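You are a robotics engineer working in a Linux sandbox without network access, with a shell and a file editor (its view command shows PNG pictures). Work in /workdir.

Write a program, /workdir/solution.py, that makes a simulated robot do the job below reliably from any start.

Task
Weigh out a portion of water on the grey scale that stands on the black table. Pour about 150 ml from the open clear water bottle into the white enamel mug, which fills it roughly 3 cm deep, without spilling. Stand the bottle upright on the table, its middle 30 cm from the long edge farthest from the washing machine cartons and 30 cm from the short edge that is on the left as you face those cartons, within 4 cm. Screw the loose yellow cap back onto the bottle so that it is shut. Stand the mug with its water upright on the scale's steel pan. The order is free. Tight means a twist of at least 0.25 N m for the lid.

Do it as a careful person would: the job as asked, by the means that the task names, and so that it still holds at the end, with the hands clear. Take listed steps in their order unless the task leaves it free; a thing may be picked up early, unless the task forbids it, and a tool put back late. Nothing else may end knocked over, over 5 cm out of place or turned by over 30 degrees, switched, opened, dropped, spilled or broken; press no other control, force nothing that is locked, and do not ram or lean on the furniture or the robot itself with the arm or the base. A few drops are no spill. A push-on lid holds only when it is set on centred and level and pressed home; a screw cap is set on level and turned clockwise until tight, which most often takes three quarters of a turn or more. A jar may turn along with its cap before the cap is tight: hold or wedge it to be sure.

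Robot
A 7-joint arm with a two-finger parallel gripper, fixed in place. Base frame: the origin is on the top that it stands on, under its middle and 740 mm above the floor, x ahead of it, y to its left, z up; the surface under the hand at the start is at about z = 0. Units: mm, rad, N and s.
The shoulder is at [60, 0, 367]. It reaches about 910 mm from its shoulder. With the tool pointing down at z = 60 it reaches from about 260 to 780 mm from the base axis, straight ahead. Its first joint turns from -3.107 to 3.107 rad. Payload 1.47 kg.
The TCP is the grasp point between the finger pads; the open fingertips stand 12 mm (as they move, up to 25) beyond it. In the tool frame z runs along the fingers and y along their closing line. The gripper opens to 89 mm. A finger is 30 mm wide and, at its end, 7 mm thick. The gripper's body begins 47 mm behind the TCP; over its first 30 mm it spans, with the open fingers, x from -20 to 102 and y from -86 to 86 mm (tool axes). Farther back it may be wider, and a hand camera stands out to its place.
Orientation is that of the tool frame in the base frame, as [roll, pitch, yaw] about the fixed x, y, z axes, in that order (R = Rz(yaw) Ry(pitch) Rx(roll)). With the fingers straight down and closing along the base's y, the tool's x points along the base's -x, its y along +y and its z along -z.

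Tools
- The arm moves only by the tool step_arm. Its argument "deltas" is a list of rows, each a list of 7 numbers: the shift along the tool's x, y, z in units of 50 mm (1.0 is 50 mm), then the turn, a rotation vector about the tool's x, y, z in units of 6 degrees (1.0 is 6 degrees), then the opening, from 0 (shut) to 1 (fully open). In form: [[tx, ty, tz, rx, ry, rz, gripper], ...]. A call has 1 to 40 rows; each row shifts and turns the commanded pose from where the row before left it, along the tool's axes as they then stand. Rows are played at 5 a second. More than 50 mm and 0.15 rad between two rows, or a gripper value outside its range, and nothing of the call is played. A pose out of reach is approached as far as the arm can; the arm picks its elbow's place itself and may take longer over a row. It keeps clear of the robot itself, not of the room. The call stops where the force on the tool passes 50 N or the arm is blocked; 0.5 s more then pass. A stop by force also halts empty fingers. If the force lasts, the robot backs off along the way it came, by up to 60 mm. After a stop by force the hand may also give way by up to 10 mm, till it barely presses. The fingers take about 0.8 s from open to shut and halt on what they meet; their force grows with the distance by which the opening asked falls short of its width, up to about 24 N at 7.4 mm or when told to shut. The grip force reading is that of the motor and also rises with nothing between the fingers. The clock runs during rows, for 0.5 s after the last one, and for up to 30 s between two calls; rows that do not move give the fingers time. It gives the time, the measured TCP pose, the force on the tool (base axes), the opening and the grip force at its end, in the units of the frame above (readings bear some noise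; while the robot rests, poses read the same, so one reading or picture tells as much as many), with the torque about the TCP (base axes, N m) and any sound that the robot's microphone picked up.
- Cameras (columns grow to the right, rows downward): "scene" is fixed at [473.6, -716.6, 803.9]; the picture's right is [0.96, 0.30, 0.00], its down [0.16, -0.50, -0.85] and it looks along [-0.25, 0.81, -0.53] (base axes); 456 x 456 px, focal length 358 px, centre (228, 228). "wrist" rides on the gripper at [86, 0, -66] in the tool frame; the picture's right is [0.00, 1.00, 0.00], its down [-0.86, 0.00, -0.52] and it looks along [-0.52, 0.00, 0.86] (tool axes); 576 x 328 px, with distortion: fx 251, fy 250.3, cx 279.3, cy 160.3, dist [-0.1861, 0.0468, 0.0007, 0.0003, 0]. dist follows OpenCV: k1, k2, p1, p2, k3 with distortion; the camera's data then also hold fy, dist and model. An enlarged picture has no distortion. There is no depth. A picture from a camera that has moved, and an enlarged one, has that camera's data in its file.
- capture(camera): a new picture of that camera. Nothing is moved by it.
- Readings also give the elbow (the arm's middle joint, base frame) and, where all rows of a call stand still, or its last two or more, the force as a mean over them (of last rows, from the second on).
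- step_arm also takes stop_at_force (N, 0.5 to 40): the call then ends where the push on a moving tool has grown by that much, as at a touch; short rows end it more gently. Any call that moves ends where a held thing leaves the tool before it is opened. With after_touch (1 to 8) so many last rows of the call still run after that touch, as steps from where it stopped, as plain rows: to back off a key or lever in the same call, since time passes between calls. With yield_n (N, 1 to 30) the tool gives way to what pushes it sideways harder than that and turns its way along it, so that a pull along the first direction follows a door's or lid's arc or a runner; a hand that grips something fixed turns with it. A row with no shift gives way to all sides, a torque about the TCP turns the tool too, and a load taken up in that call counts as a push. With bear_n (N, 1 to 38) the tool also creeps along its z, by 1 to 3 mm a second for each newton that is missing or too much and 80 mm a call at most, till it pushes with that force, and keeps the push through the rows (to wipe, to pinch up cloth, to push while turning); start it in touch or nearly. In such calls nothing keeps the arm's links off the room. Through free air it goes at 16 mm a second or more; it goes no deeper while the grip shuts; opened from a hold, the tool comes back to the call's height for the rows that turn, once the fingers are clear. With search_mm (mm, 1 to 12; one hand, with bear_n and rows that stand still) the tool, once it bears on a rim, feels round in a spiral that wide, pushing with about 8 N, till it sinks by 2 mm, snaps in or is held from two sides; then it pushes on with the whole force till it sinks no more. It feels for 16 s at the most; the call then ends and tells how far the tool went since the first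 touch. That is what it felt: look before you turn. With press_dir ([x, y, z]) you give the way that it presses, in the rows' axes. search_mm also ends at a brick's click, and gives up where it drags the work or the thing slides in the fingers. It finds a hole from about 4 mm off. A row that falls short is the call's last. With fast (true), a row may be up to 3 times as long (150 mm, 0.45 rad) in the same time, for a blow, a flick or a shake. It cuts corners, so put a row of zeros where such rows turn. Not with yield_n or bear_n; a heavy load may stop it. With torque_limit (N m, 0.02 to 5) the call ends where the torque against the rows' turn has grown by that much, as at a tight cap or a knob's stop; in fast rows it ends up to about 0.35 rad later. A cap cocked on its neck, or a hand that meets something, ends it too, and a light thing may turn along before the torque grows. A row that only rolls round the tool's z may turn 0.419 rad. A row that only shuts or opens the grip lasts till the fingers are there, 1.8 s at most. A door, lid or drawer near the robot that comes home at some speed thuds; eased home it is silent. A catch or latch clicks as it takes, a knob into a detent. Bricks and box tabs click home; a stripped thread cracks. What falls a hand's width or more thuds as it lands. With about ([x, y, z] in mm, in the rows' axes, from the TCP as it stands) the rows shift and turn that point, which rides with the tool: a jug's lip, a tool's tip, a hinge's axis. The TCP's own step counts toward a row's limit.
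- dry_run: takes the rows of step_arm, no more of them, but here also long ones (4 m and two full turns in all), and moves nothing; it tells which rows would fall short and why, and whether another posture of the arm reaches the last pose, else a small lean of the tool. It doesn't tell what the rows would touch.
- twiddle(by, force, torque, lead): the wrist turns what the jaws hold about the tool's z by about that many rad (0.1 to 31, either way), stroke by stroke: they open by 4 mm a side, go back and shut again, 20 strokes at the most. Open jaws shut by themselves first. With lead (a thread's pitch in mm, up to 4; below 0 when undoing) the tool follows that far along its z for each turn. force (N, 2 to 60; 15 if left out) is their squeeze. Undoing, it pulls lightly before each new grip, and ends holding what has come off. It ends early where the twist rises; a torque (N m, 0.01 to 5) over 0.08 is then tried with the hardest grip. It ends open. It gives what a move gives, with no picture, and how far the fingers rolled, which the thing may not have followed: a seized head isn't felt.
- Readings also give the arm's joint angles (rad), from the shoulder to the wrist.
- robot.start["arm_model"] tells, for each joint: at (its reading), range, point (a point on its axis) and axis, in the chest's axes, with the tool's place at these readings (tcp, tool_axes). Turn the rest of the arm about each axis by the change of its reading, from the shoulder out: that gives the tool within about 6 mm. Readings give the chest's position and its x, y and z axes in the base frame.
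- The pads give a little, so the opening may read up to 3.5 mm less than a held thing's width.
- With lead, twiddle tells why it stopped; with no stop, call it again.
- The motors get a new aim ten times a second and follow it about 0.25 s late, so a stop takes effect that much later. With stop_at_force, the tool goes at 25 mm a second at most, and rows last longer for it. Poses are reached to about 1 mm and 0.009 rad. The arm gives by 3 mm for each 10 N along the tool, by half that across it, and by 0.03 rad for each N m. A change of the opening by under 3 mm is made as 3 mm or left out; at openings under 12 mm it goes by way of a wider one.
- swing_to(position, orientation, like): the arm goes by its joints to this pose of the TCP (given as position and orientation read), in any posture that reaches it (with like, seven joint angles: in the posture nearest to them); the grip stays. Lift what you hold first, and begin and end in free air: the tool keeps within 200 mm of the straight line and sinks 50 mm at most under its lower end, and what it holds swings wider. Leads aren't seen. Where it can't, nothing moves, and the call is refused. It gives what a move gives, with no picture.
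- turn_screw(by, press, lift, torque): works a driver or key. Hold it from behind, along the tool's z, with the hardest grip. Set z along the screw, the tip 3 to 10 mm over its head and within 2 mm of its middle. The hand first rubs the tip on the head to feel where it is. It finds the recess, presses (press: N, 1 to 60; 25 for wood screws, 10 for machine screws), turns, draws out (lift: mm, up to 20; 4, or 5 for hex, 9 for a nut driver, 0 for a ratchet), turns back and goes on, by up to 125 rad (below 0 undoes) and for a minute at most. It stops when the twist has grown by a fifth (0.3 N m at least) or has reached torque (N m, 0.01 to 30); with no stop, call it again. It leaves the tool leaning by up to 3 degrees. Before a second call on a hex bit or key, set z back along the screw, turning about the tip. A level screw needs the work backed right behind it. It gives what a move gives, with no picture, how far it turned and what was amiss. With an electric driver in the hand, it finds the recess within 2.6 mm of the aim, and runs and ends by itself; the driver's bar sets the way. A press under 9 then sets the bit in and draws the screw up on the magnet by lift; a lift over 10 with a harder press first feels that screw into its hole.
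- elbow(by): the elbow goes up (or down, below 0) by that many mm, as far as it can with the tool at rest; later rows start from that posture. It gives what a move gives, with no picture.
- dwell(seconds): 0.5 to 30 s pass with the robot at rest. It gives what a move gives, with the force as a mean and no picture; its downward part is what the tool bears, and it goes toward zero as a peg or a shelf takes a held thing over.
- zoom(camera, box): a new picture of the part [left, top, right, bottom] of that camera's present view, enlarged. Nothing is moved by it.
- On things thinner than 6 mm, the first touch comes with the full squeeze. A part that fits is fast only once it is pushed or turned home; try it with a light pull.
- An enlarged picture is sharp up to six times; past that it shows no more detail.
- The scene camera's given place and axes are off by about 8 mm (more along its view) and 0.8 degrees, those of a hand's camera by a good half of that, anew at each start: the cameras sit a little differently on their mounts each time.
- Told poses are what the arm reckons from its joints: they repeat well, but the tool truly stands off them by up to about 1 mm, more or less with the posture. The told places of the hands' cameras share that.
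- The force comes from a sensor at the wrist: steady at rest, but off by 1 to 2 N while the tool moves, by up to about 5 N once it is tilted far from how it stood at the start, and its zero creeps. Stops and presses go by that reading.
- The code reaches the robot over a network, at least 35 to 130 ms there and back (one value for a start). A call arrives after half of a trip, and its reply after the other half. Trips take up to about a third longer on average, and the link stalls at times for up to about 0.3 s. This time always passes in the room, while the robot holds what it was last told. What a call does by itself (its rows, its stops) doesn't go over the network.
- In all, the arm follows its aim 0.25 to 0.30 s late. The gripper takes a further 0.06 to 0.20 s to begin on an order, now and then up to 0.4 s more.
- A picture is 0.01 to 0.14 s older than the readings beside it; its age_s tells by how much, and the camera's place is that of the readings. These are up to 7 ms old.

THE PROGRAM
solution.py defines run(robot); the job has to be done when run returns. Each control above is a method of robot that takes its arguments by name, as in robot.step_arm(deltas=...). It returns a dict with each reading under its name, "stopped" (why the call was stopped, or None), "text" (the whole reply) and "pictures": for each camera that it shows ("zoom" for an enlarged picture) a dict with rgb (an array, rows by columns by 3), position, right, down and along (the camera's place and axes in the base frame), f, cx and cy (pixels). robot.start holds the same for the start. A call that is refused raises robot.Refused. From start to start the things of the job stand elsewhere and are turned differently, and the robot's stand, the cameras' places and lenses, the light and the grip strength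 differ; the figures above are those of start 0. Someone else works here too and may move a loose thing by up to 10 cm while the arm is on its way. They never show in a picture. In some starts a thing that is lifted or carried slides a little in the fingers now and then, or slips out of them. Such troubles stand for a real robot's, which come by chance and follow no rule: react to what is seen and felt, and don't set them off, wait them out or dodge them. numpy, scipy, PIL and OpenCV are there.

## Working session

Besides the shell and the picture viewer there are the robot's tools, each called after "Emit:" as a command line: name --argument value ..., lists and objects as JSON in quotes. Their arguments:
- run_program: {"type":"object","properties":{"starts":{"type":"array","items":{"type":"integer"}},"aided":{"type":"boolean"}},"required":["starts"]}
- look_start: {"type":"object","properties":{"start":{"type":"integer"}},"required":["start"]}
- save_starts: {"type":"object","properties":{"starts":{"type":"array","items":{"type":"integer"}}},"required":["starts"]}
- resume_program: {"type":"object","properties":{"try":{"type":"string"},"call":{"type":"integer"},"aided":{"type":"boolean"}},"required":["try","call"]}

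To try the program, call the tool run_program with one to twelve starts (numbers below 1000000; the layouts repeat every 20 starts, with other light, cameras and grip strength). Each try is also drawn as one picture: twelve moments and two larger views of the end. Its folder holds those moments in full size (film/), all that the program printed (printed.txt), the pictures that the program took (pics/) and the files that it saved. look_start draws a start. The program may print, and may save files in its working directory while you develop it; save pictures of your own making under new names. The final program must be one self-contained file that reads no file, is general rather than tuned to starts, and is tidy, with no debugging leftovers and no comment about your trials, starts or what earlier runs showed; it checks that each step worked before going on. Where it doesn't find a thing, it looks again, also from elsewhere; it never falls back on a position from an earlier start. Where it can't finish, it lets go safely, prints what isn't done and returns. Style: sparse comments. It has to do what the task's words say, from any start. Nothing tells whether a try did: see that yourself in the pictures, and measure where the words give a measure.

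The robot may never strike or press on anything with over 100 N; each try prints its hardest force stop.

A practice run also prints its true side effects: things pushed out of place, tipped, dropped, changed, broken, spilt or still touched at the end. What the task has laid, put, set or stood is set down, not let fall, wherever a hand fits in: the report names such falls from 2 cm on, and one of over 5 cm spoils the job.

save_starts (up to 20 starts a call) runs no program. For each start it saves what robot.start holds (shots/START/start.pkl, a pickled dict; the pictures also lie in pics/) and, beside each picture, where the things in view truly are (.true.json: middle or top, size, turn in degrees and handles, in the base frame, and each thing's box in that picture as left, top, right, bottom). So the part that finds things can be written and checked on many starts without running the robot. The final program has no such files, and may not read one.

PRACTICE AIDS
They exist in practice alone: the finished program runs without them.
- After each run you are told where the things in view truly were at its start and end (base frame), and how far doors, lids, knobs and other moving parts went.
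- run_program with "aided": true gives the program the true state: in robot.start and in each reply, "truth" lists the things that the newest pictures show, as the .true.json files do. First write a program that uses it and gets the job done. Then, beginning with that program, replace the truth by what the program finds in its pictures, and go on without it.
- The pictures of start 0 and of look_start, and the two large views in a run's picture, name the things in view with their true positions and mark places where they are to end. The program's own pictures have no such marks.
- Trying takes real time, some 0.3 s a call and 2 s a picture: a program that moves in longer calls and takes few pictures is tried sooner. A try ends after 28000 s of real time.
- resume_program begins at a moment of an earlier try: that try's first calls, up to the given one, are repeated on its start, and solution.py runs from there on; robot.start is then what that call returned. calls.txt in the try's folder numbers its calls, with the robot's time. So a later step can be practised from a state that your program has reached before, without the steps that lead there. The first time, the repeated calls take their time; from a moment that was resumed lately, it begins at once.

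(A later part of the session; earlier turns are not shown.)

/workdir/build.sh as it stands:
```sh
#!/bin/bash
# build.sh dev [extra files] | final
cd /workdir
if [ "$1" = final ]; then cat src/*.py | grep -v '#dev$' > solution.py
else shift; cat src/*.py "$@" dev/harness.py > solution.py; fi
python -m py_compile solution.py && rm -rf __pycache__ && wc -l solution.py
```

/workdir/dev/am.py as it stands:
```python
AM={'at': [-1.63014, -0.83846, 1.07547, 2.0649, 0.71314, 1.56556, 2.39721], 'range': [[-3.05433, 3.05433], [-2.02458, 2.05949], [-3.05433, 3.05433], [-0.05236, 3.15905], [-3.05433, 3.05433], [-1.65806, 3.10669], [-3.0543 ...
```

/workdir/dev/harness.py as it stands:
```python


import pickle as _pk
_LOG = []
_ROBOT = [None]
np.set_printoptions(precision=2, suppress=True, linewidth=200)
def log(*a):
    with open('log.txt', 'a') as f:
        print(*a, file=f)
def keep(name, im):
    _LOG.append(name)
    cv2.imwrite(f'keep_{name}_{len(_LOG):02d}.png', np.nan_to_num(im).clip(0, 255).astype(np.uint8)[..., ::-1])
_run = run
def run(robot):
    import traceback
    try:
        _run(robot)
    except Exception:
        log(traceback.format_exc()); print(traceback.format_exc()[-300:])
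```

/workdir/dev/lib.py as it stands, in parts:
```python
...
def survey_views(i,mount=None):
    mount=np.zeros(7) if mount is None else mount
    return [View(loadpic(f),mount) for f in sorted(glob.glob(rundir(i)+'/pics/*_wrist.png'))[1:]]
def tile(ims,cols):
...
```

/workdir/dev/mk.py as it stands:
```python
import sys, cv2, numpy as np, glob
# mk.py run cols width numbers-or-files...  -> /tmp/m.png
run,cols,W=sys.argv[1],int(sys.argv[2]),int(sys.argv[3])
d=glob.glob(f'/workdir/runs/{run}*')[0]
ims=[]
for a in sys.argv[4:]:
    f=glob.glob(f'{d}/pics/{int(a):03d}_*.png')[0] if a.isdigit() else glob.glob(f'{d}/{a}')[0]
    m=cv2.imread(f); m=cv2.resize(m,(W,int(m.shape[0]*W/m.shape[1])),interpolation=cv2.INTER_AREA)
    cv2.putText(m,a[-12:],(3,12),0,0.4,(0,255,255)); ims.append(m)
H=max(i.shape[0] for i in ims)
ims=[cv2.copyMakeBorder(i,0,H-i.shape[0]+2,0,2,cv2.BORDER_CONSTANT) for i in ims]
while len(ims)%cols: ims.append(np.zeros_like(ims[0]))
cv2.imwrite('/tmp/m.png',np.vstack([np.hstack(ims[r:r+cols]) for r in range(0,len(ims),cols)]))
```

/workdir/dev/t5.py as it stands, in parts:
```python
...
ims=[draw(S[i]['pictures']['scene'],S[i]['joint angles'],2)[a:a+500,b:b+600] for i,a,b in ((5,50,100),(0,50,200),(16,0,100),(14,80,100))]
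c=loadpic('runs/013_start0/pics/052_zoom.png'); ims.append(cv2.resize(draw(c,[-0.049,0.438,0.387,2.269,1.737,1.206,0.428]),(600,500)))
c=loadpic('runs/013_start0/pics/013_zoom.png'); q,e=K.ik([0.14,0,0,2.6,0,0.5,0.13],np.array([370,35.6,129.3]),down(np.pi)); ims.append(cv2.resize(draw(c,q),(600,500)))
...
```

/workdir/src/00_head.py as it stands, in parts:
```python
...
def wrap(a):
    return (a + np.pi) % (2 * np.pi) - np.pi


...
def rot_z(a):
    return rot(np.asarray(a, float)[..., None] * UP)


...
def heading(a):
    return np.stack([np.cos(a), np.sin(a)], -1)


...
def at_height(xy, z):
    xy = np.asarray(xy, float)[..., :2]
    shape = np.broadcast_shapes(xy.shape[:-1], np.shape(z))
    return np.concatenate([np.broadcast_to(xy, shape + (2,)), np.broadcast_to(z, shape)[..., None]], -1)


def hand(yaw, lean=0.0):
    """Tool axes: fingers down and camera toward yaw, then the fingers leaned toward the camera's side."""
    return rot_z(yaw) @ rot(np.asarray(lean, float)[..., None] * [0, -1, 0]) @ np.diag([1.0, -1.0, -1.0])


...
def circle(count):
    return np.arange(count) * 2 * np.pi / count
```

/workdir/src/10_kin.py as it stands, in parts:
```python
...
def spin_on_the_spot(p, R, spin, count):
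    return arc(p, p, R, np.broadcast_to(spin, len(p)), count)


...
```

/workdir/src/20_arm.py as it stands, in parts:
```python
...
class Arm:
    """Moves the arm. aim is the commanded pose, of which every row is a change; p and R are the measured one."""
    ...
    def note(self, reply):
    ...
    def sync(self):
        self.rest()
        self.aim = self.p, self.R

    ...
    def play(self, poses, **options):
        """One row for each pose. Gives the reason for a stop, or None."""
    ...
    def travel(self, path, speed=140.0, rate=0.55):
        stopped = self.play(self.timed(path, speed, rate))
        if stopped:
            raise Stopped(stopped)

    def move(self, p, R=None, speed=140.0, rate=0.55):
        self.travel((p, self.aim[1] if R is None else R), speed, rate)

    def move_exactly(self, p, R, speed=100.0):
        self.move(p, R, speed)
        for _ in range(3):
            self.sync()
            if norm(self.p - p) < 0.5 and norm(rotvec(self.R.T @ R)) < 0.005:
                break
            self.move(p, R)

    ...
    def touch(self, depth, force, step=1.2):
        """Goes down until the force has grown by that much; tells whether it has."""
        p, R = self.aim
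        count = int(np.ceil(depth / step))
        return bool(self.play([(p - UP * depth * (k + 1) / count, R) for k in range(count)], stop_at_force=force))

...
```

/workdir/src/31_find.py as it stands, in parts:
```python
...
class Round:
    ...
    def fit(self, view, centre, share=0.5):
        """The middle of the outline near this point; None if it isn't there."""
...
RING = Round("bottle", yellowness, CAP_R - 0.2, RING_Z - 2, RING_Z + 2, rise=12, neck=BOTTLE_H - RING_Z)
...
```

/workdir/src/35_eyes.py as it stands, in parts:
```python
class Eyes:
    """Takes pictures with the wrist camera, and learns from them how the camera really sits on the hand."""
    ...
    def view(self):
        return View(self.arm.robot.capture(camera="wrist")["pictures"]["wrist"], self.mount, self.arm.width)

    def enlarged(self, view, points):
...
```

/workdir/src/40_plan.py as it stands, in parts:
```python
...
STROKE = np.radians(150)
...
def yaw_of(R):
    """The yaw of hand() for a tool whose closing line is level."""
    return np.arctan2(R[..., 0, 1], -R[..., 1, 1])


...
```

```bash
cd /workdir && for s in 1 5 6 4; do echo == $s; grep -v -e '  mount' runs/026_start$s/log.txt | sed -n '/cap offset/,$p' | grep -v -e there -e guesses | sed -e 's/  */ /g' | cut -c1-150 | awk '/TROUBLE|press 3 /{n++} n<1||(n==1&&c++<2)' | tail -n 14; done; grep -B3 -A3 'stop:' runs/026_start4/log.txt | grep -A3 -B2 'press' | tail -12 | cut -c1-250
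```

```text
== 1
 stop: stopped in row 6: the force on the tool changed by as much as was asked; the commanded pose now lies on the ro [495.9 396.1 239.5]
cap set (0, 0) True [495.57 395.92 213.2 ] [ 0.45 -0.16 0.55] [ 0.02 0.06 -0.02] 30.8
 stop: stopped in row 6: the force on the tool changed by as much as was asked; the commanded pose now lies on the ro [497.3 397.1 239.7]
cap set [1.73 1. ] True [497.05 397.01 213.4 ] [ 0.32 -0.14 0.6 ] [ 0.01 0.04 -0.01] 30.8
 stop: stopped in row 6: the force on the tool changed by as much as was asked; the commanded pose now lies on the ro [494. 395.8 239.4]
cap set [-1.73 -1. ] True [493.77 395.42 213.1 ] [ 0.45 -0.02 0.59] [ 0.02 0.07 -0.02] 30.8
 stop: stopped in row 11: the force on the tool changed by as much as was asked; the commanded pose now lies on the r [494.8 397.7 233. ]
cap set [-1. 1.73] True [494.56 397.55 206.7 ] [ 0.43 -0.69 0.54] [ 0.05 0.07 -0.01] 30.8
stroke None [494.8 399.1 231.8] [ 0.06 -0.12 0.01] [1.1 0.5 3.6] 31.2
stroke None [498.2 395.6 227.5] [-0.17 -0.05 0. ] [ 0.9 -1.4 6. ] 31.2
stroke None [497. 397.6 228.3] [-0.04 -0.12 -0.01] [0.5 0.1 5.1] 32.4
stroke None [494.5 398.4 229.7] [0.27 0.25 0.01] [-0.8 0.1 4.5] 32.0
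TROUBLE the cap is not between the fingers 534 [495.2 396.5 228.9] 0.0
locate bottle [495.3 396.2] 0.14 None (13.13, 0.31, 90)
== 5
 25.484199796126404
held cap 31.6 25 [0.03 0.03 0. ]
locate bottle [ 6.1 -205.9] 0.35 [ 8.04 -205.56 200. ] (15.67, 0.8, 56)
locate bottle [ 7.3 -205.7] 0.4 [ 7.9 -205.67 200. ] (15.44, 0.84, 56)
 stop: stopped in row 10: the force on the tool changed by as much as was asked; the commanded pose now lies on the r [ 6.7 -206.3 236.1]
cap set (0, 0) True [ 6.88 -205.25 206.29] [-0.06 0.61 0.09] [-0.06 0.03 0. ] 31.6
locate bottle [ 7.5 -205.7] 0.28 [ 7.07 -201.95 207. ] (14.18, 0.71, 90)
locate bottle [ 7.1 -201.9] 0.25 [ 5.09 -204.63 207. ] (15.66, 0.63, 90)
stroke None [ 4.9 -205.1 228. ] [-0.04 0.16 0.04] [-0.3 -0.3 4.5] 31.2
stroke None [ 5.7 -203.8 226.1] [ 0.02 -0.33 0.05] [1.7 0.4 3.5] 31.2
stroke None [ 5.6 -204.8 229.1] [0.19 0.19 0.03] [-0.7 0.9 6.7] 31.6
stroke None [ 5.2 -204.9 229.3] [-0.04 -0.02 0.04] [0.3 0.3 5.1] 32.8
TROUBLE the cap is not between the fingers 513 [ 5.4 -204.2 228.5] 0.0
locate bottle [ 5.9 -203.9] 0.44 [ 31.53 -207.74 207. ] (15.37, 0.94, 90)
== 6
locate bottle [546.8 344.8] 0.41 [546.88 344.72 200. ] (15.57, 0.85, 55)
locate bottle [546.9 344.7] 0.38 [546.78 345.14 200. ] (15.5, 0.93, 55)
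 stop: stopped in row 9: the force on the tool changed by as much as was asked; the commanded pose now lies on the ro [547. 344.9 233.2]
cap set (0, 0) True [546.79 344.49 206.8 ] [-0.65 0.33 0.13] [-0.03 -0.05 0. ] 31.7
stroke None [547.9 344.9 231.7] [-0.15 0.06 0.01] [-0.4 -0.5 4. ] 31.7
stroke None [547.5 345.5 227.2] [ 0.05 -0.11 0.07] [0. 0.8 5.8] 31.2
stroke None [548.3 345.1 229. ] [-0.03 -0.21 0.04] [0.1 0.1 6.5] 31.2
stroke None [547.4 344.8 229.9] [-0.08 0. 0.05] [0.2 0.3 6.7] 31.2
stroke None [548.1 346.6 229.9] [ 0.24 -0.25 0.04] [0.6 1.7 5.8] 31.7
locate bottle [546.9 344.9] 0.39 [546.72 351.24 207. ] (15.0, 0.71, 90)
 stop: stopped in row 9: the force on the tool changed by as much as was asked; the commanded pose now lies on the ro [546.9 351.6 242.3]
cap top True [547. 351.6 242.3]
 press 3 [546.8 351.2 242.3] [-0.06 0.13] 13.5 [ 0.2 0.7 2. -80. 10. 10. ] 
 press 6 [546.8 351.7 242.1] [-0.13 -0.14] 13.5 [ 0.8 0.3 5.5 0. -50. 0. ] 
== 4
locate bottle [499. 398.8] 0.44 [497.89 399.63 200. ] (15.72, 0.87, 55)
locate bottle [498.4 399.5] 0.38 [498.17 399.71 200. ] (15.68, 0.96, 55)
 stop: stopped in row 11: the force on the tool changed by as much as was asked; the commanded pose now lies on the r [498.2 400.7 233.5]
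cap set (0, 0) True [498.32 400.6 206.3 ] [-1.19 -0.24 0.34] [ 0.04 -0.15 0.01] 31.4
stroke None [499.4 400. 232.1] [-0.01 -0.04 0.04] [-0.9 -0.5 5.1] 31.4
stroke None [499.6 399.9 227.3] [ 0.08 -0.28 0.04] [ 0.1 -1.1 6. ] 31.4
stroke None [498.8 400.1 230. ] [ 0.05 -0.11 0.07] [-2.3 -1.6 7. ] 31.7
stroke None [498.6 400.3 228.4] [ 0.05 -0.2 0.03] [-0.3 0.2 6.1] 31.7
stroke None [499. 398.9 229.2] [-0.07 -0.04 0.05] [-1. -0.8 6. ] 31.7
locate bottle [498.3 399.6] 0.25 [500.51 398.22 207. ] (15.19, 0.72, 90)
 stop: stopped in row 9: the force on the tool changed by as much as was asked; the commanded pose now lies on the ro [500.9 398.5 242.1]
cap top True [500.8 398.5 242.1]
 press 3 [500.1 398. 242. ] [0.28 0.19] 13.5 [-0. 0.2 2.3 30. 30. 0. ] 
 press 6 [500.2 398. 241.9] [0.09 0.02] 13.5 [ 0.1 0.3 5.9 50. 30. 0. ] 
--
    stop: stopped in row 9: the force on the tool changed by as much as was asked; the commanded pose now lies on the ro [500.6 397.4 242. ]
cap top True [500.6 397.4 242. ]
  press 3 [500.1 396.9 242. ] [-0.11  0.09] 14.5 [  0.    0.    2.4 -40.  -70.    0. ] 
  press 6 [500.  396.8 241.9] [-0.    0.32] 14.5 [  0.3   0.2   5.8 -30.  -40.    0. ] 
--
  press 42 [499.4 399.  240.6] [0.12 1.  ] 11.9 [ -1.1  -0.8  42.   30.  -10.  340. ] 
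  press 28 [499.  398.8 240.8] [0.3  0.98] 11.2 [  0.1  -0.1  28.8  40.  -30.  150. ] 
  press 14 [499.1 398.4 241.1] [0.26 1.04] 10.6 [  0.    0.5  14.7  20.  -20.  100. ] 
    stop: stopped in row 5: the held thing left the tool; the commanded pose is now the measured one [496.4 395.7 249.9]
locate bottle [500.6 397.6] 0.39 [500.48 396.84 207.  ] (15.37, 1.0, 90)
  mount [ 5.89 -4.38  5.11] [-0.22 -0.2   0.1 ] 0.0003 miss [-0.07 -0.59] [500.51 397.5 ]
```

View /workdir/runs/026_start1/film.png

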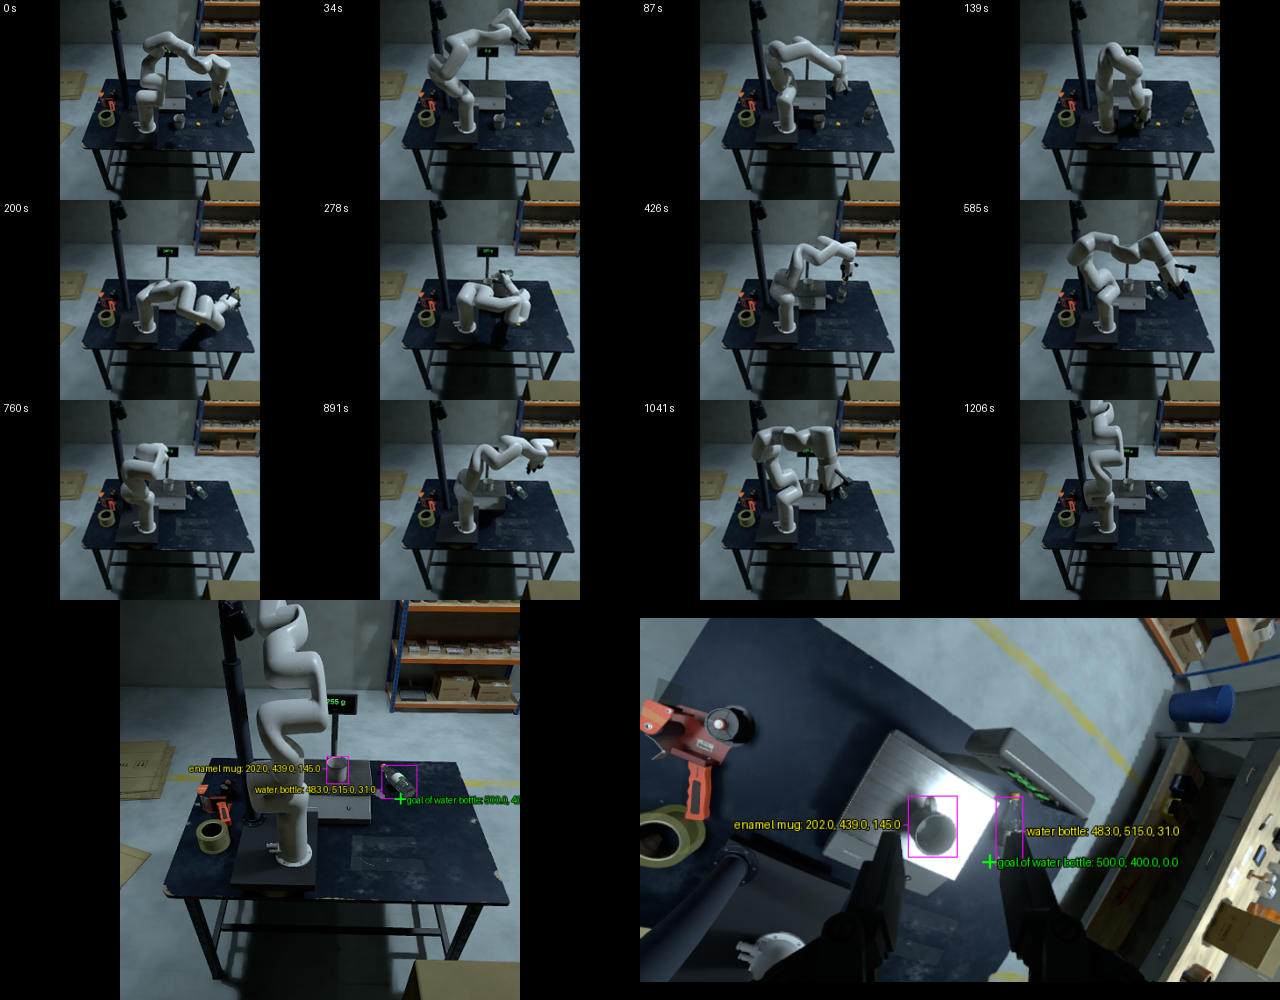

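```bash
cd /workdir && python - <<'E'
import glob,cv2,numpy as np
ims=[]
for d in sorted(glob.glob('runs/026*')):
    fs=sorted(glob.glob(d+'/keep_text*'))
    row=[cv2.resize(cv2.imread(f),(155,65),interpolation=cv2.INTER_AREA) for f in fs][:9]
    row+= [np.zeros((65,155,3),np.uint8)]*(9-len(row)); ims.append(np.hstack(row))
cv2.imwrite('/tmp/m.png',np.vstack(ims))
E
for s in 1 2 3 4 5 6; do echo -n "$s: "; grep -E '^  pour|^poured' runs/026_start$s/log.txt | awk '/pour /{printf "%s:%s ", $3,$4} /poured/{printf "=> %s\n   ", $2}'; echo; done; grep -A1 -E '^gripped' runs/026_start[1-4]/log.txt -h | grep -v -e '--' | cut -c1-80 | paste - - | head -14
```

```text
1: 55.7:0 58.7:10 61.7:43 61.7:52 61.7:49 64.5:12 67.0:13 69.1:16 71.0:10 72.7:37 72.7:36 74.2:33 75.5:6 76.6:4 77.6:30 77.6:25 78.4:38 79.2:22 79.8:24 80.4:50 80.4:57 80.9:44 81.5:50 82.0:66 82.0:74 82.0:76 82.6:106 => 107
   81.1:0 81.4:-5 81.7:-6 82.1:-5 82.4:-2 82.7:-8 83.1:-7 83.4:-12 83.7:8 83.7:14 83.7:19 83.7:20 84.1:23 84.4:0 84.7:43 => 163
   
2: 67.0:0 69.2:-22 71.1:-20 72.7:-13 74.2:-13 75.5:-16 76.6:-18 77.6:-2 77.6:0 78.4:-11 79.2:-16 79.8:-17 80.4:-1 80.4:3 80.9:7 81.5:49 81.5:55 82.0:80 82.0:82 82.6:64 83.1:60 83.7:75 83.7:82 83.7:86 83.7:89 83.7:91 84.2:83 84.8:104 => 125
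   83.3:0 83.6:0 84.0:1 84.3:8 84.6:-12 84.9:-28 85.3:-25 85.6:-19 85.9:-15 86.3:3 => 156
   
3: 68.0:0 70.0:14 71.8:28 73.4:12 74.8:9 76.0:-2 77.0:-13 78.0:-14 78.8:-33 79.5:9 79.5:15 80.1:9 80.6:2 81.2:12 81.7:38 81.7:42 82.3:70 82.3:75 82.8:65 83.4:55 83.9:48 84.5:75 84.5:81 85.0:119 => 125
   83.5:0 83.9:-17 84.2:-4 84.5:-11 84.9:20 => 159
   
4: 58.9:0 61.9:-2 64.7:-2 67.1:-1 69.3:-12 71.2:-25 72.8:-20 74.3:-33 75.5:-31 76.6:-29 77.6:-28 78.5:-34 79.2:-34 79.8:1 79.8:8 80.4:19 81.0:25 81.5:13 82.1:28 82.1:38 82.1:42 82.6:58 82.6:60 83.2:59 83.7:66 83.7:72 83.7:77 => 115
   82.2:0 82.5:3 82.9:2 83.2:-3 83.5:13 83.5:17 83.5:16 83.9:3 84.2:10 84.5:30 => 149
   
5: 67.0:0 69.2:7 71.1:19 72.7:5 74.2:-14 75.5:-25 76.6:-24 77.6:2 77.6:4 78.4:2 79.2:2 79.8:-5 80.4:30 80.4:35 80.9:52 80.9:59 81.5:60 82.0:67 82.6:89 82.6:94 82.6:99 82.6:102 82.6:105 82.6:104 83.1:103 83.7:88 84.2:86 84.8:91 85.3:98 85.3:103 85.3:110 => 113
   83.8:0 84.2:-15 84.5:-29 84.8:-29 85.2:-25 85.5:-20 85.8:-12 85.8:-6 85.8:-5 86.2:-18 86.5:-14 86.8:3 => 149
   
6: 68.4:0 70.4:-35 72.2:-14 73.7:-19 75.0:-50 76.2:-16 77.2:-33 78.1:-22 78.9:-20 79.6:-27 80.2:-32 80.7:-21 81.3:17 81.3:24 81.8:48 81.8:51 82.4:49 82.9:65 82.9:65 83.5:63 84.0:50 84.6:78 => 108
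   83.1:0 83.4:-14 83.8:-17 84.1:-7 84.4:-9 84.7:-10 85.1:-11 85.4:-10 85.7:19 => 144
   
gripped mug 8.4 [-0.3   0.2   1.47] [0.29 0.24 0.03]	    147.80835881753316
gripped bottle 59.6 [-0.29  0.    0.21] [-0.22  0.18  0.04]	    466.87054026503574
gripped cap 31.2 [ 0.01 -0.02  0.04] [-0.02  0.05 -0.02]	    36.697247706422026
gripped mug 8.4 [ 0.32 -0.31  0.72] [-0.19 -0.16  0.01]	    172.27319062181448
gripped bottle 58.8 [-0.11  0.37  0.36] [-0.02  0.1  -0.1 ]	    426.09582059123346
gripped cap 31.5 [-0.02 -0.01  0.04] [ 0.03 -0.06  0.  ]	    -3.058103975535168
gripped cap 31.5 [ 0.    0.01 -0.01] [ 0.   -0.05 -0.01]	    9.174311926605505
gripped bottle 31.2 [-0.14 -0.08  0.09] [-0.05 -0.06 -0.01]	    299.69418960244656
gripped mug 8.8 [-0.49 -0.24  2.45] [0.33 0.38 0.06]	    151.88583078491337
gripped mug 8.8 [0.42 0.39 0.89] [ 0.16 -0.17 -0.02]	    179.4087665647299
gripped bottle 60.4 [ 0.15 -0.24  0.12] [ 0.   -0.14 -0.02]	    417.940876656473
gripped cap 31.6 [-0.02 -0.03  0.02] [ 0.07 -0.08  0.01]	    15.290519877675845
gripped cap 31.2 [0.01 0.   0.  ] [ 0.02 -0.05  0.02]	    -1.019367991845057
gripped mug 8.9 [-0.22 -0.36  1.15] [-0.22  0.06 -0.02]	    156.98267074413866
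```

View /tmp/m.png

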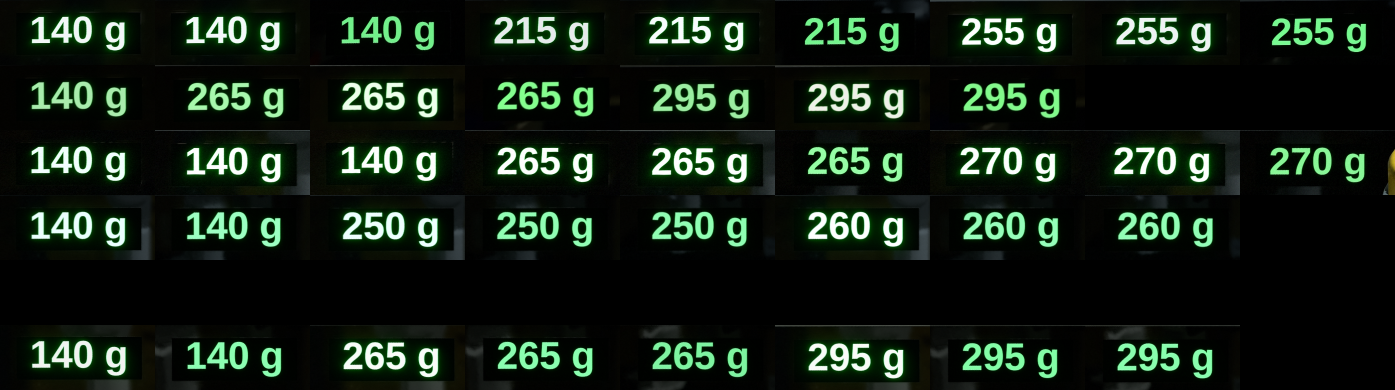

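```bash
cd /workdir && for s in 1 2; do grep -v -e '  mount' runs/026_start$s/log.txt | sed -n '/bottle down/,/cap set/p' | grep -e locate -e offset -e 'bottle down'| cut -c1-120; grep mount runs/026_start$s/log.txt | sed -n '12p;20p'; done; ls runs/026_start2/pics | grep png | tr '\n' ' ' | sed 's/_wrist.png/w/g; s/_zoom.png/z/g' | cut -c380-; echo;  ls runs/026_start1/pics | grep png | tr '\n' ' ' | sed 's/_wrist.png/w/g; s/_zoom.png/z/g' | cut -c380-700
```

```text
bottle down True [497.4 391.5 144. ] [-0.28  0.44  1.89] [-0.31 -0.07  0.04]
locate bottle [499.5 392.4] 0.45 [495.69 395.89 200.  ] (15.62, 0.93, 55)
locate cap [441.5 119.6] 0.5 [441.45 119.81   6.  ] (15.47, 1.0, 90)
locate cap [441.5 119.6] 0.44 [441.78 120.23   6.  ] (15.27, 1.0, 90)
cap offset [-0.21  0.   26.3 ] [441.6 120.1  26.3] 0.0
locate bottle [495.7 395.9] 0.39 [494.76 396.08 200.  ] (15.65, 0.98, 55)
locate bottle [495.3 396.1] 0.35 [495.28 396.24 200.  ] (15.54, 0.98, 55)
  mount [-1.07 -0.57  1.13] [-0.07  0.05 -0.53] 0.0002 miss [-0.13  0.27] [441.49 119.59]
  mount [-0.88  0.63 -0.48] [ 0.04  0.02 -0.5 ] 0.0007 miss [0.14 0.35] [441.57 119.73]
bottle down True [ 355.2 -105.2  115.5] [-0.01 -0.36 -0.28] [ 0.01  0.07 -0.03]
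locate bottle [ 355. -105.] 0.4 [ 355.49 -106.1   200.  ] (15.77, 1.0, 55)
locate cap [ 428.6 -209.6] 0.41 [ 428.23 -209.6     6.  ] (15.52, 1.0, 90)
locate cap [ 428.5 -209.6] 0.43 [ 428.68 -210.12    6.  ] (15.35, 1.0, 90)
cap offset [ 0.81 -0.   26.3 ] [ 429.4 -209.1   26.3] 0.0
locate bottle [ 355.5 -106.1] 0.41 [ 354.55 -105.81  200.  ] (15.64, 0.91, 55)
locate bottle [ 354.8 -106. ] 0.43 [ 354.86 -105.77  200.  ] (15.51, 1.0, 55)
  mount [ 2.81 -1.39 -5.85] [ 0.22 -0.01 -0.14] -0.0002 miss [-0.07  0.28] [ 499.03 -378.71]
  mount [ 3.7  -1.37 -5.23] [ 0.25 -0.11 -0.25] 0.0001 miss [0. 0.] [ 427.8  -208.82]
312w 327w 333w 334z 336w 337z 339w 350w 361w 373w 384w 396w 407w 418w 436w 437z 440w 441z 447w 448z 453w 454z 456w 457z 459w 461w 476w 480w 481z 483w 484z 486w 494w 547w 548z 586w 587z 588z 592w 593z 598w 599z 601w 603w 623w 624z 627w 628z 

96z 1099w 109z 1100z 1101z 1106w 1107z 1108z 112w 114w 125w 133w 134z 142w 143z 145w 148w 150w 152w 154w 163w 168w 169z 173w 174z 177w 178z 182w 183z 241w 242z 245w 246z 249w 250z 254w 255z 290w 291z 295w 296z 299w 300z 303w 311w 312z 318w 319z 321w 322z 324w 326w 338w 342w 343z 345w 346z 348w 359w 367w 379w 385w 443w 4
```

```bash
cd /workdir && python dev/mk.py 026_start1 3 430 163 168 177 241 303 338 345 359 385 && cp /tmp/m.png /tmp/a.png && python dev/mk.py 026_start2 3 430 327 336 350 476 483 494 && python -c "
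import cv2,numpy as np; cv2.imwrite('/tmp/m.png',np.vstack([cv2.imread('/tmp/a.png'),cv2.imread('/tmp/m.png')]))"
```

```text
(no output)
```

View /tmp/m.png

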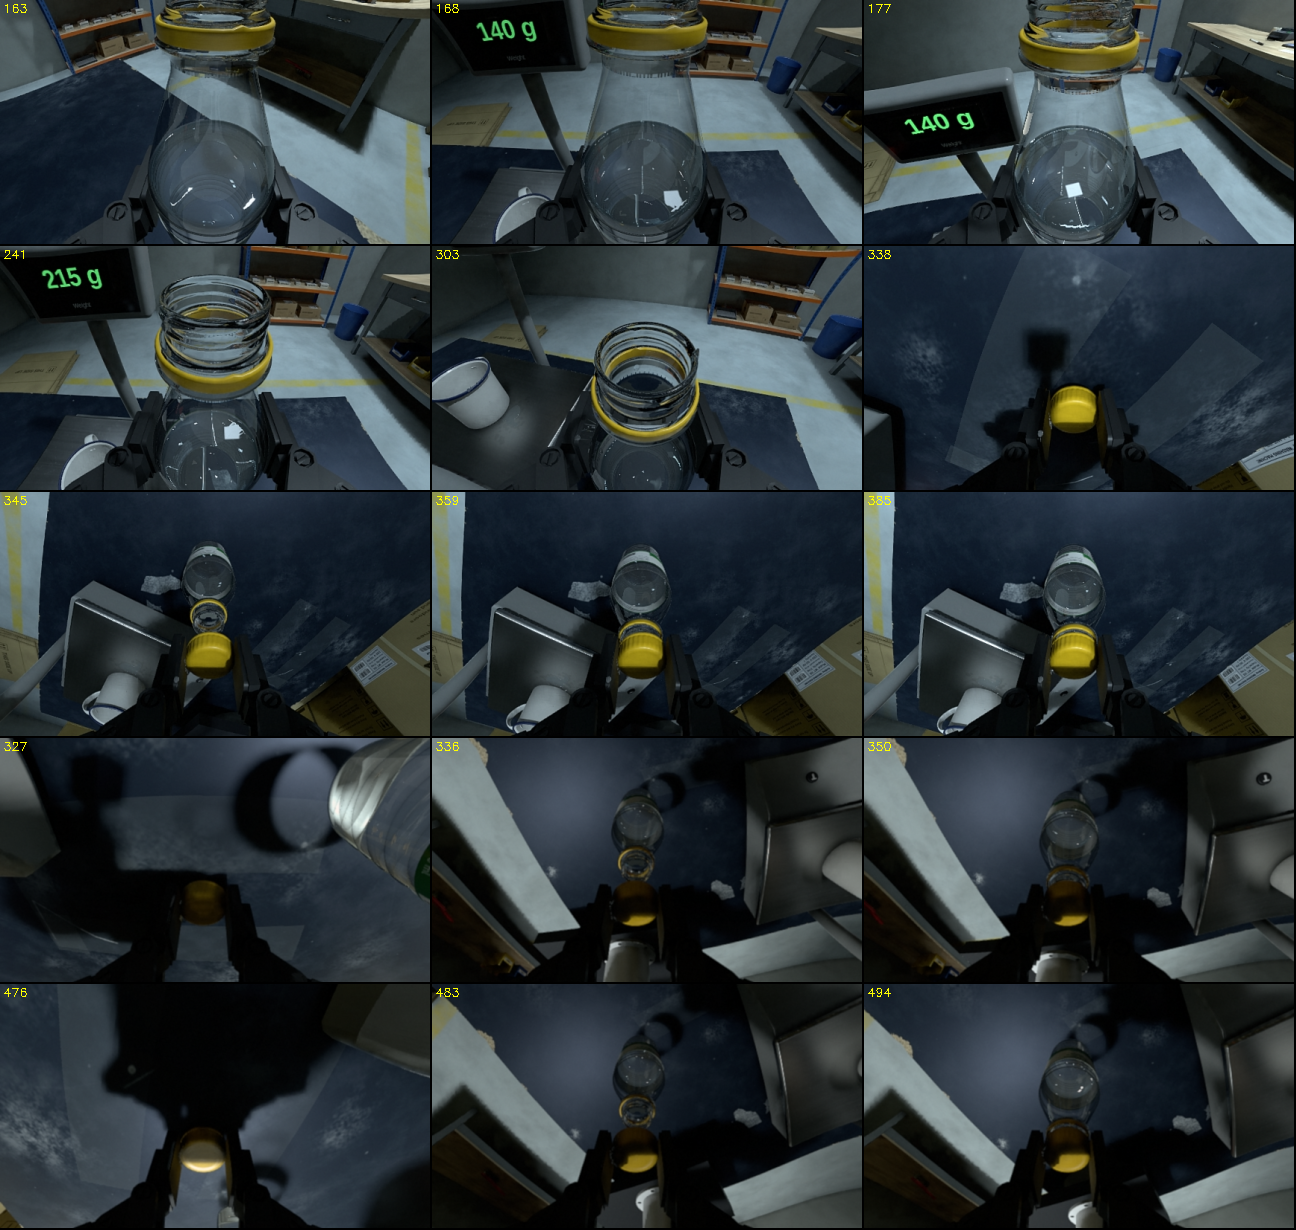

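```bash
cd /workdir && grep -n -A14 -m1 "capture" <(awk '$2>436' runs/026_start2/calls.txt) | head -5; awk '$2>425 && $2<456' runs/026_start2/calls.txt | tr '\n' ';'; python - <<'E'
import json
for n in ('336_wrist','339_wrist','350_wrist'):
    j=json.load(open(f'/workdir/runs/026_start2/pics/{n}.json')); print({k:j[k] for k in j if k in('position','clock','time','age_s')})
E
head -c 300 dev/am.py; python - <<'E'
import pickle
a=[pickle.load(open(f'/workdir/shots/{i}/start.pkl','rb')) for i in (0,2)]
print(a[0]['arm_model']['at'],a[1]['arm_model']['at'],a[0]['chest position'],a[1]['chest position'])
E
```

```text
7:324 441.7 s capture
8-325 442.6 s step_arm
9-326 443.4 s step_arm
10-327 444.5 s dwell
11-328 445.4 s step_arm
307 426.0 s dwell;308 426.9 s step_arm;309 427.9 s dwell;310 428.8 s step_arm;311 430.5 s step_arm;312 431.6 s dwell;313 431.7 s capture;314 432.5 s step_arm;315 433.4 s step_arm;316 434.4 s dwell;317 435.2 s step_arm;318 436.3 s dwell;319 437.2 s step_arm;320 438.2 s dwell;321 439.1 s step_arm;322 440.6 s step_arm;323 441.6 s dwell;324 441.7 s capture;325 442.6 s step_arm;326 443.4 s step_arm;327 444.5 s dwell;328 445.4 s step_arm;329 446.5 s dwell;330 447.4 s step_arm;331 448.4 s dwell;332 449.4 s step_arm;333 451.0 s step_arm;334 452.1 s dwell;335 452.1 s capture;336 453.0 s step_arm;337 453.8 s step_arm;338 454.9 s dwell;339 455.7 s step_arm;{'position': [436.8, -127.9, 335.3], 'age_s': 0.028}
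{'position': [436.7, -128.4, 319.2], 'age_s': 0.048}
{'position': [437.6, -128.5, 304.6], 'age_s': 0.034}
AM={'at': [-1.63014, -0.83846, 1.07547, 2.0649, 0.71314, 1.56556, 2.39721], 'range': [[-3.05433, 3.05433], [-2.02458, 2.05949], [-3.05433, 3.05433], [-0.05236, 3.15905], [-3.05433, 3.05433], [-1.65806, 3.10669], [-3.05433, 3.05433]], 'point': [[60.0, 0.0, 0.0], [60.0, 0.0, 0.0], [72.9, 217.5, 195.9][-1.63014, -0.83846, 1.07547, 2.0649, 0.71314, 1.56556, 2.39721] [-1.24686, -0.25691, 0.08203, 2.00765, 0.02164, 1.3919, 1.97048] [-0.1, 0.1, 367.0] [0.1, 0.1, 366.9]
```

```bash
cd /workdir && cat > dev/x1.py <<'E'


def run(robot):
    robot.start["arm_model"]=AM
    arm=Arm(robot); arm.opening=0.0
    c=np.array([354.9,-105.9]); R=hand(yaw_of(arm.R))
    def tr():
        t={x['name']:x for x in robot.capture(camera='scene')['truth']}; b=t.get('water bottle'); return b and (b['centre'],b.get('tilt'))
    log(tr())
    for dy in np.arange(-2.4,2.5,0.8):
        for dx in np.arange(-2.4,2.5,0.8):
            arm.move_exactly(at_height(c+[dx,dy],241.5),R,30)
            arm.touch(12,3)
            log('tap',round(dx,1),round(dy,1),*(arm.p-at_height(c,26.3)).round(1),*arm.force)
            arm.move(at_height(arm.aim[0],241.5),speed=30)
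        log(tr())
    for d in ([2.5,0],[-2,2],[0,-3]):
        arm.move_exactly(at_height(c+d,240.5),R,30)
        o=arm.note(robot.step_arm(deltas=[[0,0,0,0,0,0,0]]*10,bear_n=5,search_mm=4)); log(o['text'][:600]); arm.sync(); log(arm.p-at_height(c,26.3),tr())
        arm.move(at_height(arm.aim[0],243),speed=30); log(tr())
E
./build.sh dev dev/am.py dev/x1.py
```

```text
1838 solution.py
```

Emit:
resume_program --try "026_start2" --call 320 --aided true

```text
start 2: the program ran to its end; ended at 967 s after 487 calls; force stops 0; side effects: water/cap is still touched; picture: runs/027_start2/film.png
truly, at the start (base frame, mm): water bottle middle [405.0, -42.0, 107.0], turned 59.0 degrees; enamel mug middle [515.0, -381.0, 40.0], turned -9.0 degrees; shop scale pan top [192.0, -450.0, 105.0], turned 90.0 degrees; shop scale middle [212.0, -450.0, 210.0], turned 90.0 degrees; shop scale tare button middle [356.0, -390.0, 64.0], slid to -0.0 (shut 0.0, open 2.0)
truly, at the end (base frame, mm): water bottle middle [354.0, -108.0, 107.0], turned 44.0 degrees; enamel mug middle [215.0, -459.0, 145.0], turned -71.0 degrees; shop scale pan top [192.0, -450.0, 105.0], turned 90.0 degrees; lid middle [356.0, -110.0, 221.0], turned 75.0 degrees; shop scale tare button middle [356.0, -390.0, 64.0], slid to -0.0 (shut 0.0, open 2.0); shop scale middle [212.0, -450.0, 210.0], turned 90.0 degrees
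truly, parts that move: shop scale tare button slides from 0 (shut) to 2 (open) mm: -0 at the start, -0 to -0 on the way, -0 at the end
```

```bash
cd /workdir; awk '/^tap/{printf "(%s,%s)%s%s ", $4,$5,($6<209?"*":""),($6<209?"["$7","$8"]":($6<212?"~"$6:"")); next} {print}' runs/027_start2/log.txt | cut -c1-420 | grep -v -e '^ *stop' -e '^position' -e '^orient' -e '^joint' -e '^elbow' -e '^chest' -e '^grasp' -e '^gripper' -e '^clock' | sed 's/    stop: stopped in row[^[]*\[[^]]*\]//g' | tr '\n' ' ' | fold -w 250
```

```text
([356.0, -106.0, 107.0], 0) (-2.3,-2.9)  (-0.9,-2.8)  (0.3,-2.5)  (-0.1,-2.9)  (1.0,-2.1)  (2.4,-2.6)  (3.5,-2.4) ([356.0, -106.0, 107.0], 0) (-2.2,-1.9)  (-1.8,-2.0)  (-0.3,-1.6)  (-0.3,-1.2)*[-0.52,-0.22]  (0.9,-1.6)  (2.2,-1.9)  (2.5,-1.9) ([353.0
, -108.0, 107.0], 0) (-2.3,-0.2)  (-1.5,-0.7)  (-1.3,-1.1)  (-0.2,-0.7)  (0.7,-1.0)  (2.6,-1.0)  (2.4,-1.2) ([353.0, -108.0, 107.0], 0) (-1.5,-0.5)  (-1.0,-0.2)  (-0.3,0.0)  (0.0,-0.2)  (1.5,-0.3)  (1.9,-0.2)  (2.7,-0.2) ([353.0, -108.0, 107.0], 0) (
-2.8,1.2)  (-0.4,0.8)  (-0.4,1.1)  (0.3,0.6)  (1.2,0.4)  (1.9,0.6)  (2.6,1.0) ([353.0, -108.0, 107.0], 0) (-1.7,1.4)  (-1.4,2.1)  (-0.8,1.2)  (0.2,2.4)  (0.5,1.7)  (1.3,1.8)  (2.7,1.7) ([353.0, -108.0, 107.0], 0) (-2.8,2.8)  (-1.2,2.0)  (-0.8,2.0)  (
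0.5,3.1)  (1.2,2.1)  (2.6,2.0)  (2.7,2.4) ([353.0, -108.0, 107.0], 0) contact_force: [-0.1, 0.5, 4.8] mean force: [-0.48, -0.17, 4.77] wrist_torque: [0.0, -0.03, 0.0] the tool went since the first touch: [0.0, -0.4, -0.1] [  3.3  -0.9 212.6] ([353.0,
 -109.0, 107.0], 0) ([354.0, -108.0, 107.0], 0) contact_force: [0.7, -0.3, 4.6] mean force: [-0.37, -0.28, 4.79] wrist_torque: [-0.04, -0.02, -0.01] the tool went since the first touch: [-0.7, 0.1, 0.0] [ -1.7   1.2 213.1] ([353.0, -108.0, 107.0], 0)
 ([354.0, -108.0, 107.0], 0) contact_force: [0.3, -0.2, 3.6] mean force: [-0.59, -0.23, 4.69] wrist_torque: [0.11, -0.02, -0.01] the tool went since the first touch: [-1.0, -0.4, -0.1] [  0.3  -3.8 212.9] ([353.0, -108.0, 107.0], 0) ([354.0, -108.0, 
107.0], 0) 
```

```bash
cd /workdir && cat > dev/x1.py <<'E'


def run(robot):
    robot.start["arm_model"]=AM
    arm=Arm(robot); arm.opening=0.0; eyes=Eyes(arm); eyes.mount[:]=np.r_[2.81,-1.39,-5.85,np.radians([0.22,-0.01,-0.14]),0]
    c=np.array([354.9,-105.9]); R0=hand(yaw_of(arm.R))
    def tr():
        t={x['name']:x for x in robot.capture(camera='scene')['truth']}; b=t.get('water bottle'); return b and (b['centre'],b.get('tilt'),b['yaw'])
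    for d,rad in (([0,0],0),([1.5,0],0),([-1,1.2],0),([1.5,1],2.0),([-2,1],2.0),([0,-2.2],2.0),([2,-1.5],2.5),([-2.5,-1],2.5),([0,3],3)):
        arm.move_exactly(at_height(c,269),R0,60)
        v=eyes.view(); near=eyes.enlarged(v,at_height(c+30*heading(circle(8)),200)); c=RING.fit(near,at_height(c,200))[:2]
        R=rot_z(-STROKE)@R0
        arm.travel(spin_on_the_spot(arm.p[None],R0[None],-STROKE,8))
        arm.move_exactly(at_height(c+d,241.5),R,30)
        arm.touch(12,3); log('tap',d,rad,c,(arm.p-at_height(c,26.3)).round(1))
        p=arm.aim[0]; out=[]
        for part in np.split(np.linspace(0,1,37)[1:],3):
            if arm.p[2]<236: break
            poses=[(p+at_height(rad*t*heading(t*6*np.pi),0),rot_z(t*STROKE)@R) for t in part]
            arm.play(poses,bear_n=4); out.append((arm.p-at_height(c,26.3)).round(1))
        log('   ',*out,arm.force,tr())
        arm.sync(); arm.move(at_height(arm.aim[0],246),speed=15)
        turned=wrap(yaw_of(R0)-yaw_of(arm.R)-1.3)+1.3
        arm.travel(spin_on_the_spot(arm.p[None],arm.R[None],turned,8)); log('      ',tr(),arm.width)
E
./build.sh dev dev/am.py dev/x1.py
```

```text
1842 solution.py
```

Emit:
resume_program --try "026_start2" --call 320 --aided true

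```text
start 2: the program ran to its end; ended at 741 s after 215 calls; force stops 0; side effects: water/cap is still touched; picture: runs/028_start2/film.png
truly, at the start (base frame, mm): water bottle middle [405.0, -42.0, 107.0], turned 59.0 degrees; enamel mug middle [515.0, -381.0, 40.0], turned -9.0 degrees; shop scale pan top [192.0, -450.0, 105.0], turned 90.0 degrees; shop scale middle [212.0, -450.0, 210.0], turned 90.0 degrees; shop scale tare button middle [356.0, -390.0, 64.0], slid to -0.0 (shut 0.0, open 2.0)
truly, at the end (base frame, mm): water bottle middle [352.0, -112.0, 107.0], turned 108.0 degrees; enamel mug middle [215.0, -459.0, 145.0], turned -71.0 degrees; shop scale pan top [192.0, -450.0, 105.0], turned 90.0 degrees; lid middle [354.0, -102.0, 222.0], turned 75.0 degrees; shop scale tare button middle [356.0, -390.0, 64.0], slid to -0.0 (shut 0.0, open 2.0); shop scale middle [212.0, -450.0, 210.0], turned 90.0 degrees
truly, parts that move: shop scale tare button slides from 0 (shut) to 2 (open) mm: -0 at the start, -0 to -0 on the way, -0 at the end
```

```bash
cd /workdir; grep -v 'stop:' runs/028_start2/log.txt | cut -c1-200
```

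```text
tap [0, 0] 0 [ 354.72 -105.3 ] [  0.2   0.1 206.4]
    [-0.64  0.03  0.22] ([355.0, -105.0, 107.0], 0, 44.0)
       ([353.0, -103.0, 107.0], 0, 44.0) 31.5
tap [1.5, 0] 0 [ 352.09 -101.88] [  1.7  -0.  212.8]
    [  2.2  -0.2 213.2] [  2.2   0.1 214.1] [  2.    0.2 214.8] [-0.4  0.   3.7] ([364.0, -107.0, 108.0], 7, 53.0)
       ([352.0, -106.0, 107.0], 0, 53.0) 31.5
tap [-1, 1.2] 0 [ 350.92 -104.78] [ -0.8   1.3 212.8]
    [ -0.7   1.1 212.9] [ -0.3   1.3 206.3] [0.5 0.7 3.7] ([352.0, -104.0, 107.0], 0, 64.0)
       ([351.0, -104.0, 107.0], 0, 64.0) 31.5
tap [1.5, 1] 2.0 [ 349.97 -103.05] [  1.3   0.8 212.7]
    [  2.9   1.  213.1] [  3.9  -0.5 214.5] [  4.7  -0.3 214.6] [-0.4 -0.3  5. ] ([363.0, -105.0, 108.0], 7, 79.0)
       ([351.0, -110.0, 107.0], 0, 79.0) 31.5
tap [-2, 1] 2.0 [ 350.09 -108.6 ] [ -1.6   0.5 212.9]
    [  0.    0.9 213.1] [  0.9   0.3 213.5] [  1.3   0.2 213.6] [ 0.6 -0.2  3.9] ([348.0, -108.0, 107.0], 2, 85.0)
       ([352.0, -108.0, 107.0], 0, 85.0) 31.5
tap [0, -2.2] 2.0 [ 351.46 -107.47] [  0.6  -2.8 212.8]
    [  1.2  -3.  213.3] [  2.1  -3.1 214.4] [  2.9  -3.8 215. ] [-0.3  0.4  5.4] ([351.0, -121.0, 109.0], 7, 88.0)
       ([351.0, -108.0, 107.0], 0, 88.0) 31.5
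tap [2, -1.5] 2.5 [ 350.53 -107.11] [  2.6  -2.  212.9]
    [  3.7  -1.5 213.4] [  4.6  -2.4 214.3] [  5.3  -2.2 215.3] [-0.2  0.   5.3] ([356.0, -121.0, 109.0], 7, 92.0)
       ([350.0, -108.0, 107.0], 0, 92.0) 31.5
tap [-2.5, -1] 2.5 [ 348.69 -107.13] [ -2.6  -0.5 212.8]
    [ -0.9  -2.1 213. ] [ -0.4  -1.9 213.8] [  0.4  -1.2 214.8] [ 0.  -0.2  3.7] ([347.0, -99.0, 108.0], 5, 97.0)
       ([352.0, -108.0, 107.0], 0, 97.0) 31.5
tap [0, 3] 3 [ 350.6 -106.6] [ -0.4   3.1 212.9]
    [  1.8   2.6 213.7] [  3.3   3.  214.5] [  3.6   2.6 215.1] [-0.7 -0.5  3.3] ([365.0, -103.0, 109.0], 8, 108.0)
       ([352.0, -112.0, 107.0], 0, 108.0) 31.5
```

```bash
cd /workdir && for s in 5 6; do ls runs/026_start$s/pics | grep zoom.png | tail -9 | tr '\n' ' '; echo; done; python - <<'E'
import glob,cv2,numpy as np
fs=sorted(glob.glob('/workdir/runs/026_start5/pics/*zoom.png'))[-11:-5]+sorted(glob.glob('/workdir/runs/026_start6/pics/*zoom.png'))[-3:]
ims=[cv2.putText(cv2.resize(cv2.imread(f),(400,228),interpolation=cv2.INTER_AREA),f[-12:-9],(3,12),0,.4,(0,255,255)) for f in fs]
cv2.imwrite('/tmp/m.png',np.vstack([np.hstack(ims[i:i+3]) for i in (0,3,6)]))
E
```

```text
436_zoom.png 437_zoom.png 438_zoom.png 443_zoom.png 448_zoom.png 451_zoom.png 508_zoom.png 549_zoom.png 556_zoom.png 
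279_zoom.png 291_zoom.png 299_zoom.png 302_zoom.png 326_zoom.png 329_zoom.png 396_zoom.png 429_zoom.png 433_zoom.png 
```

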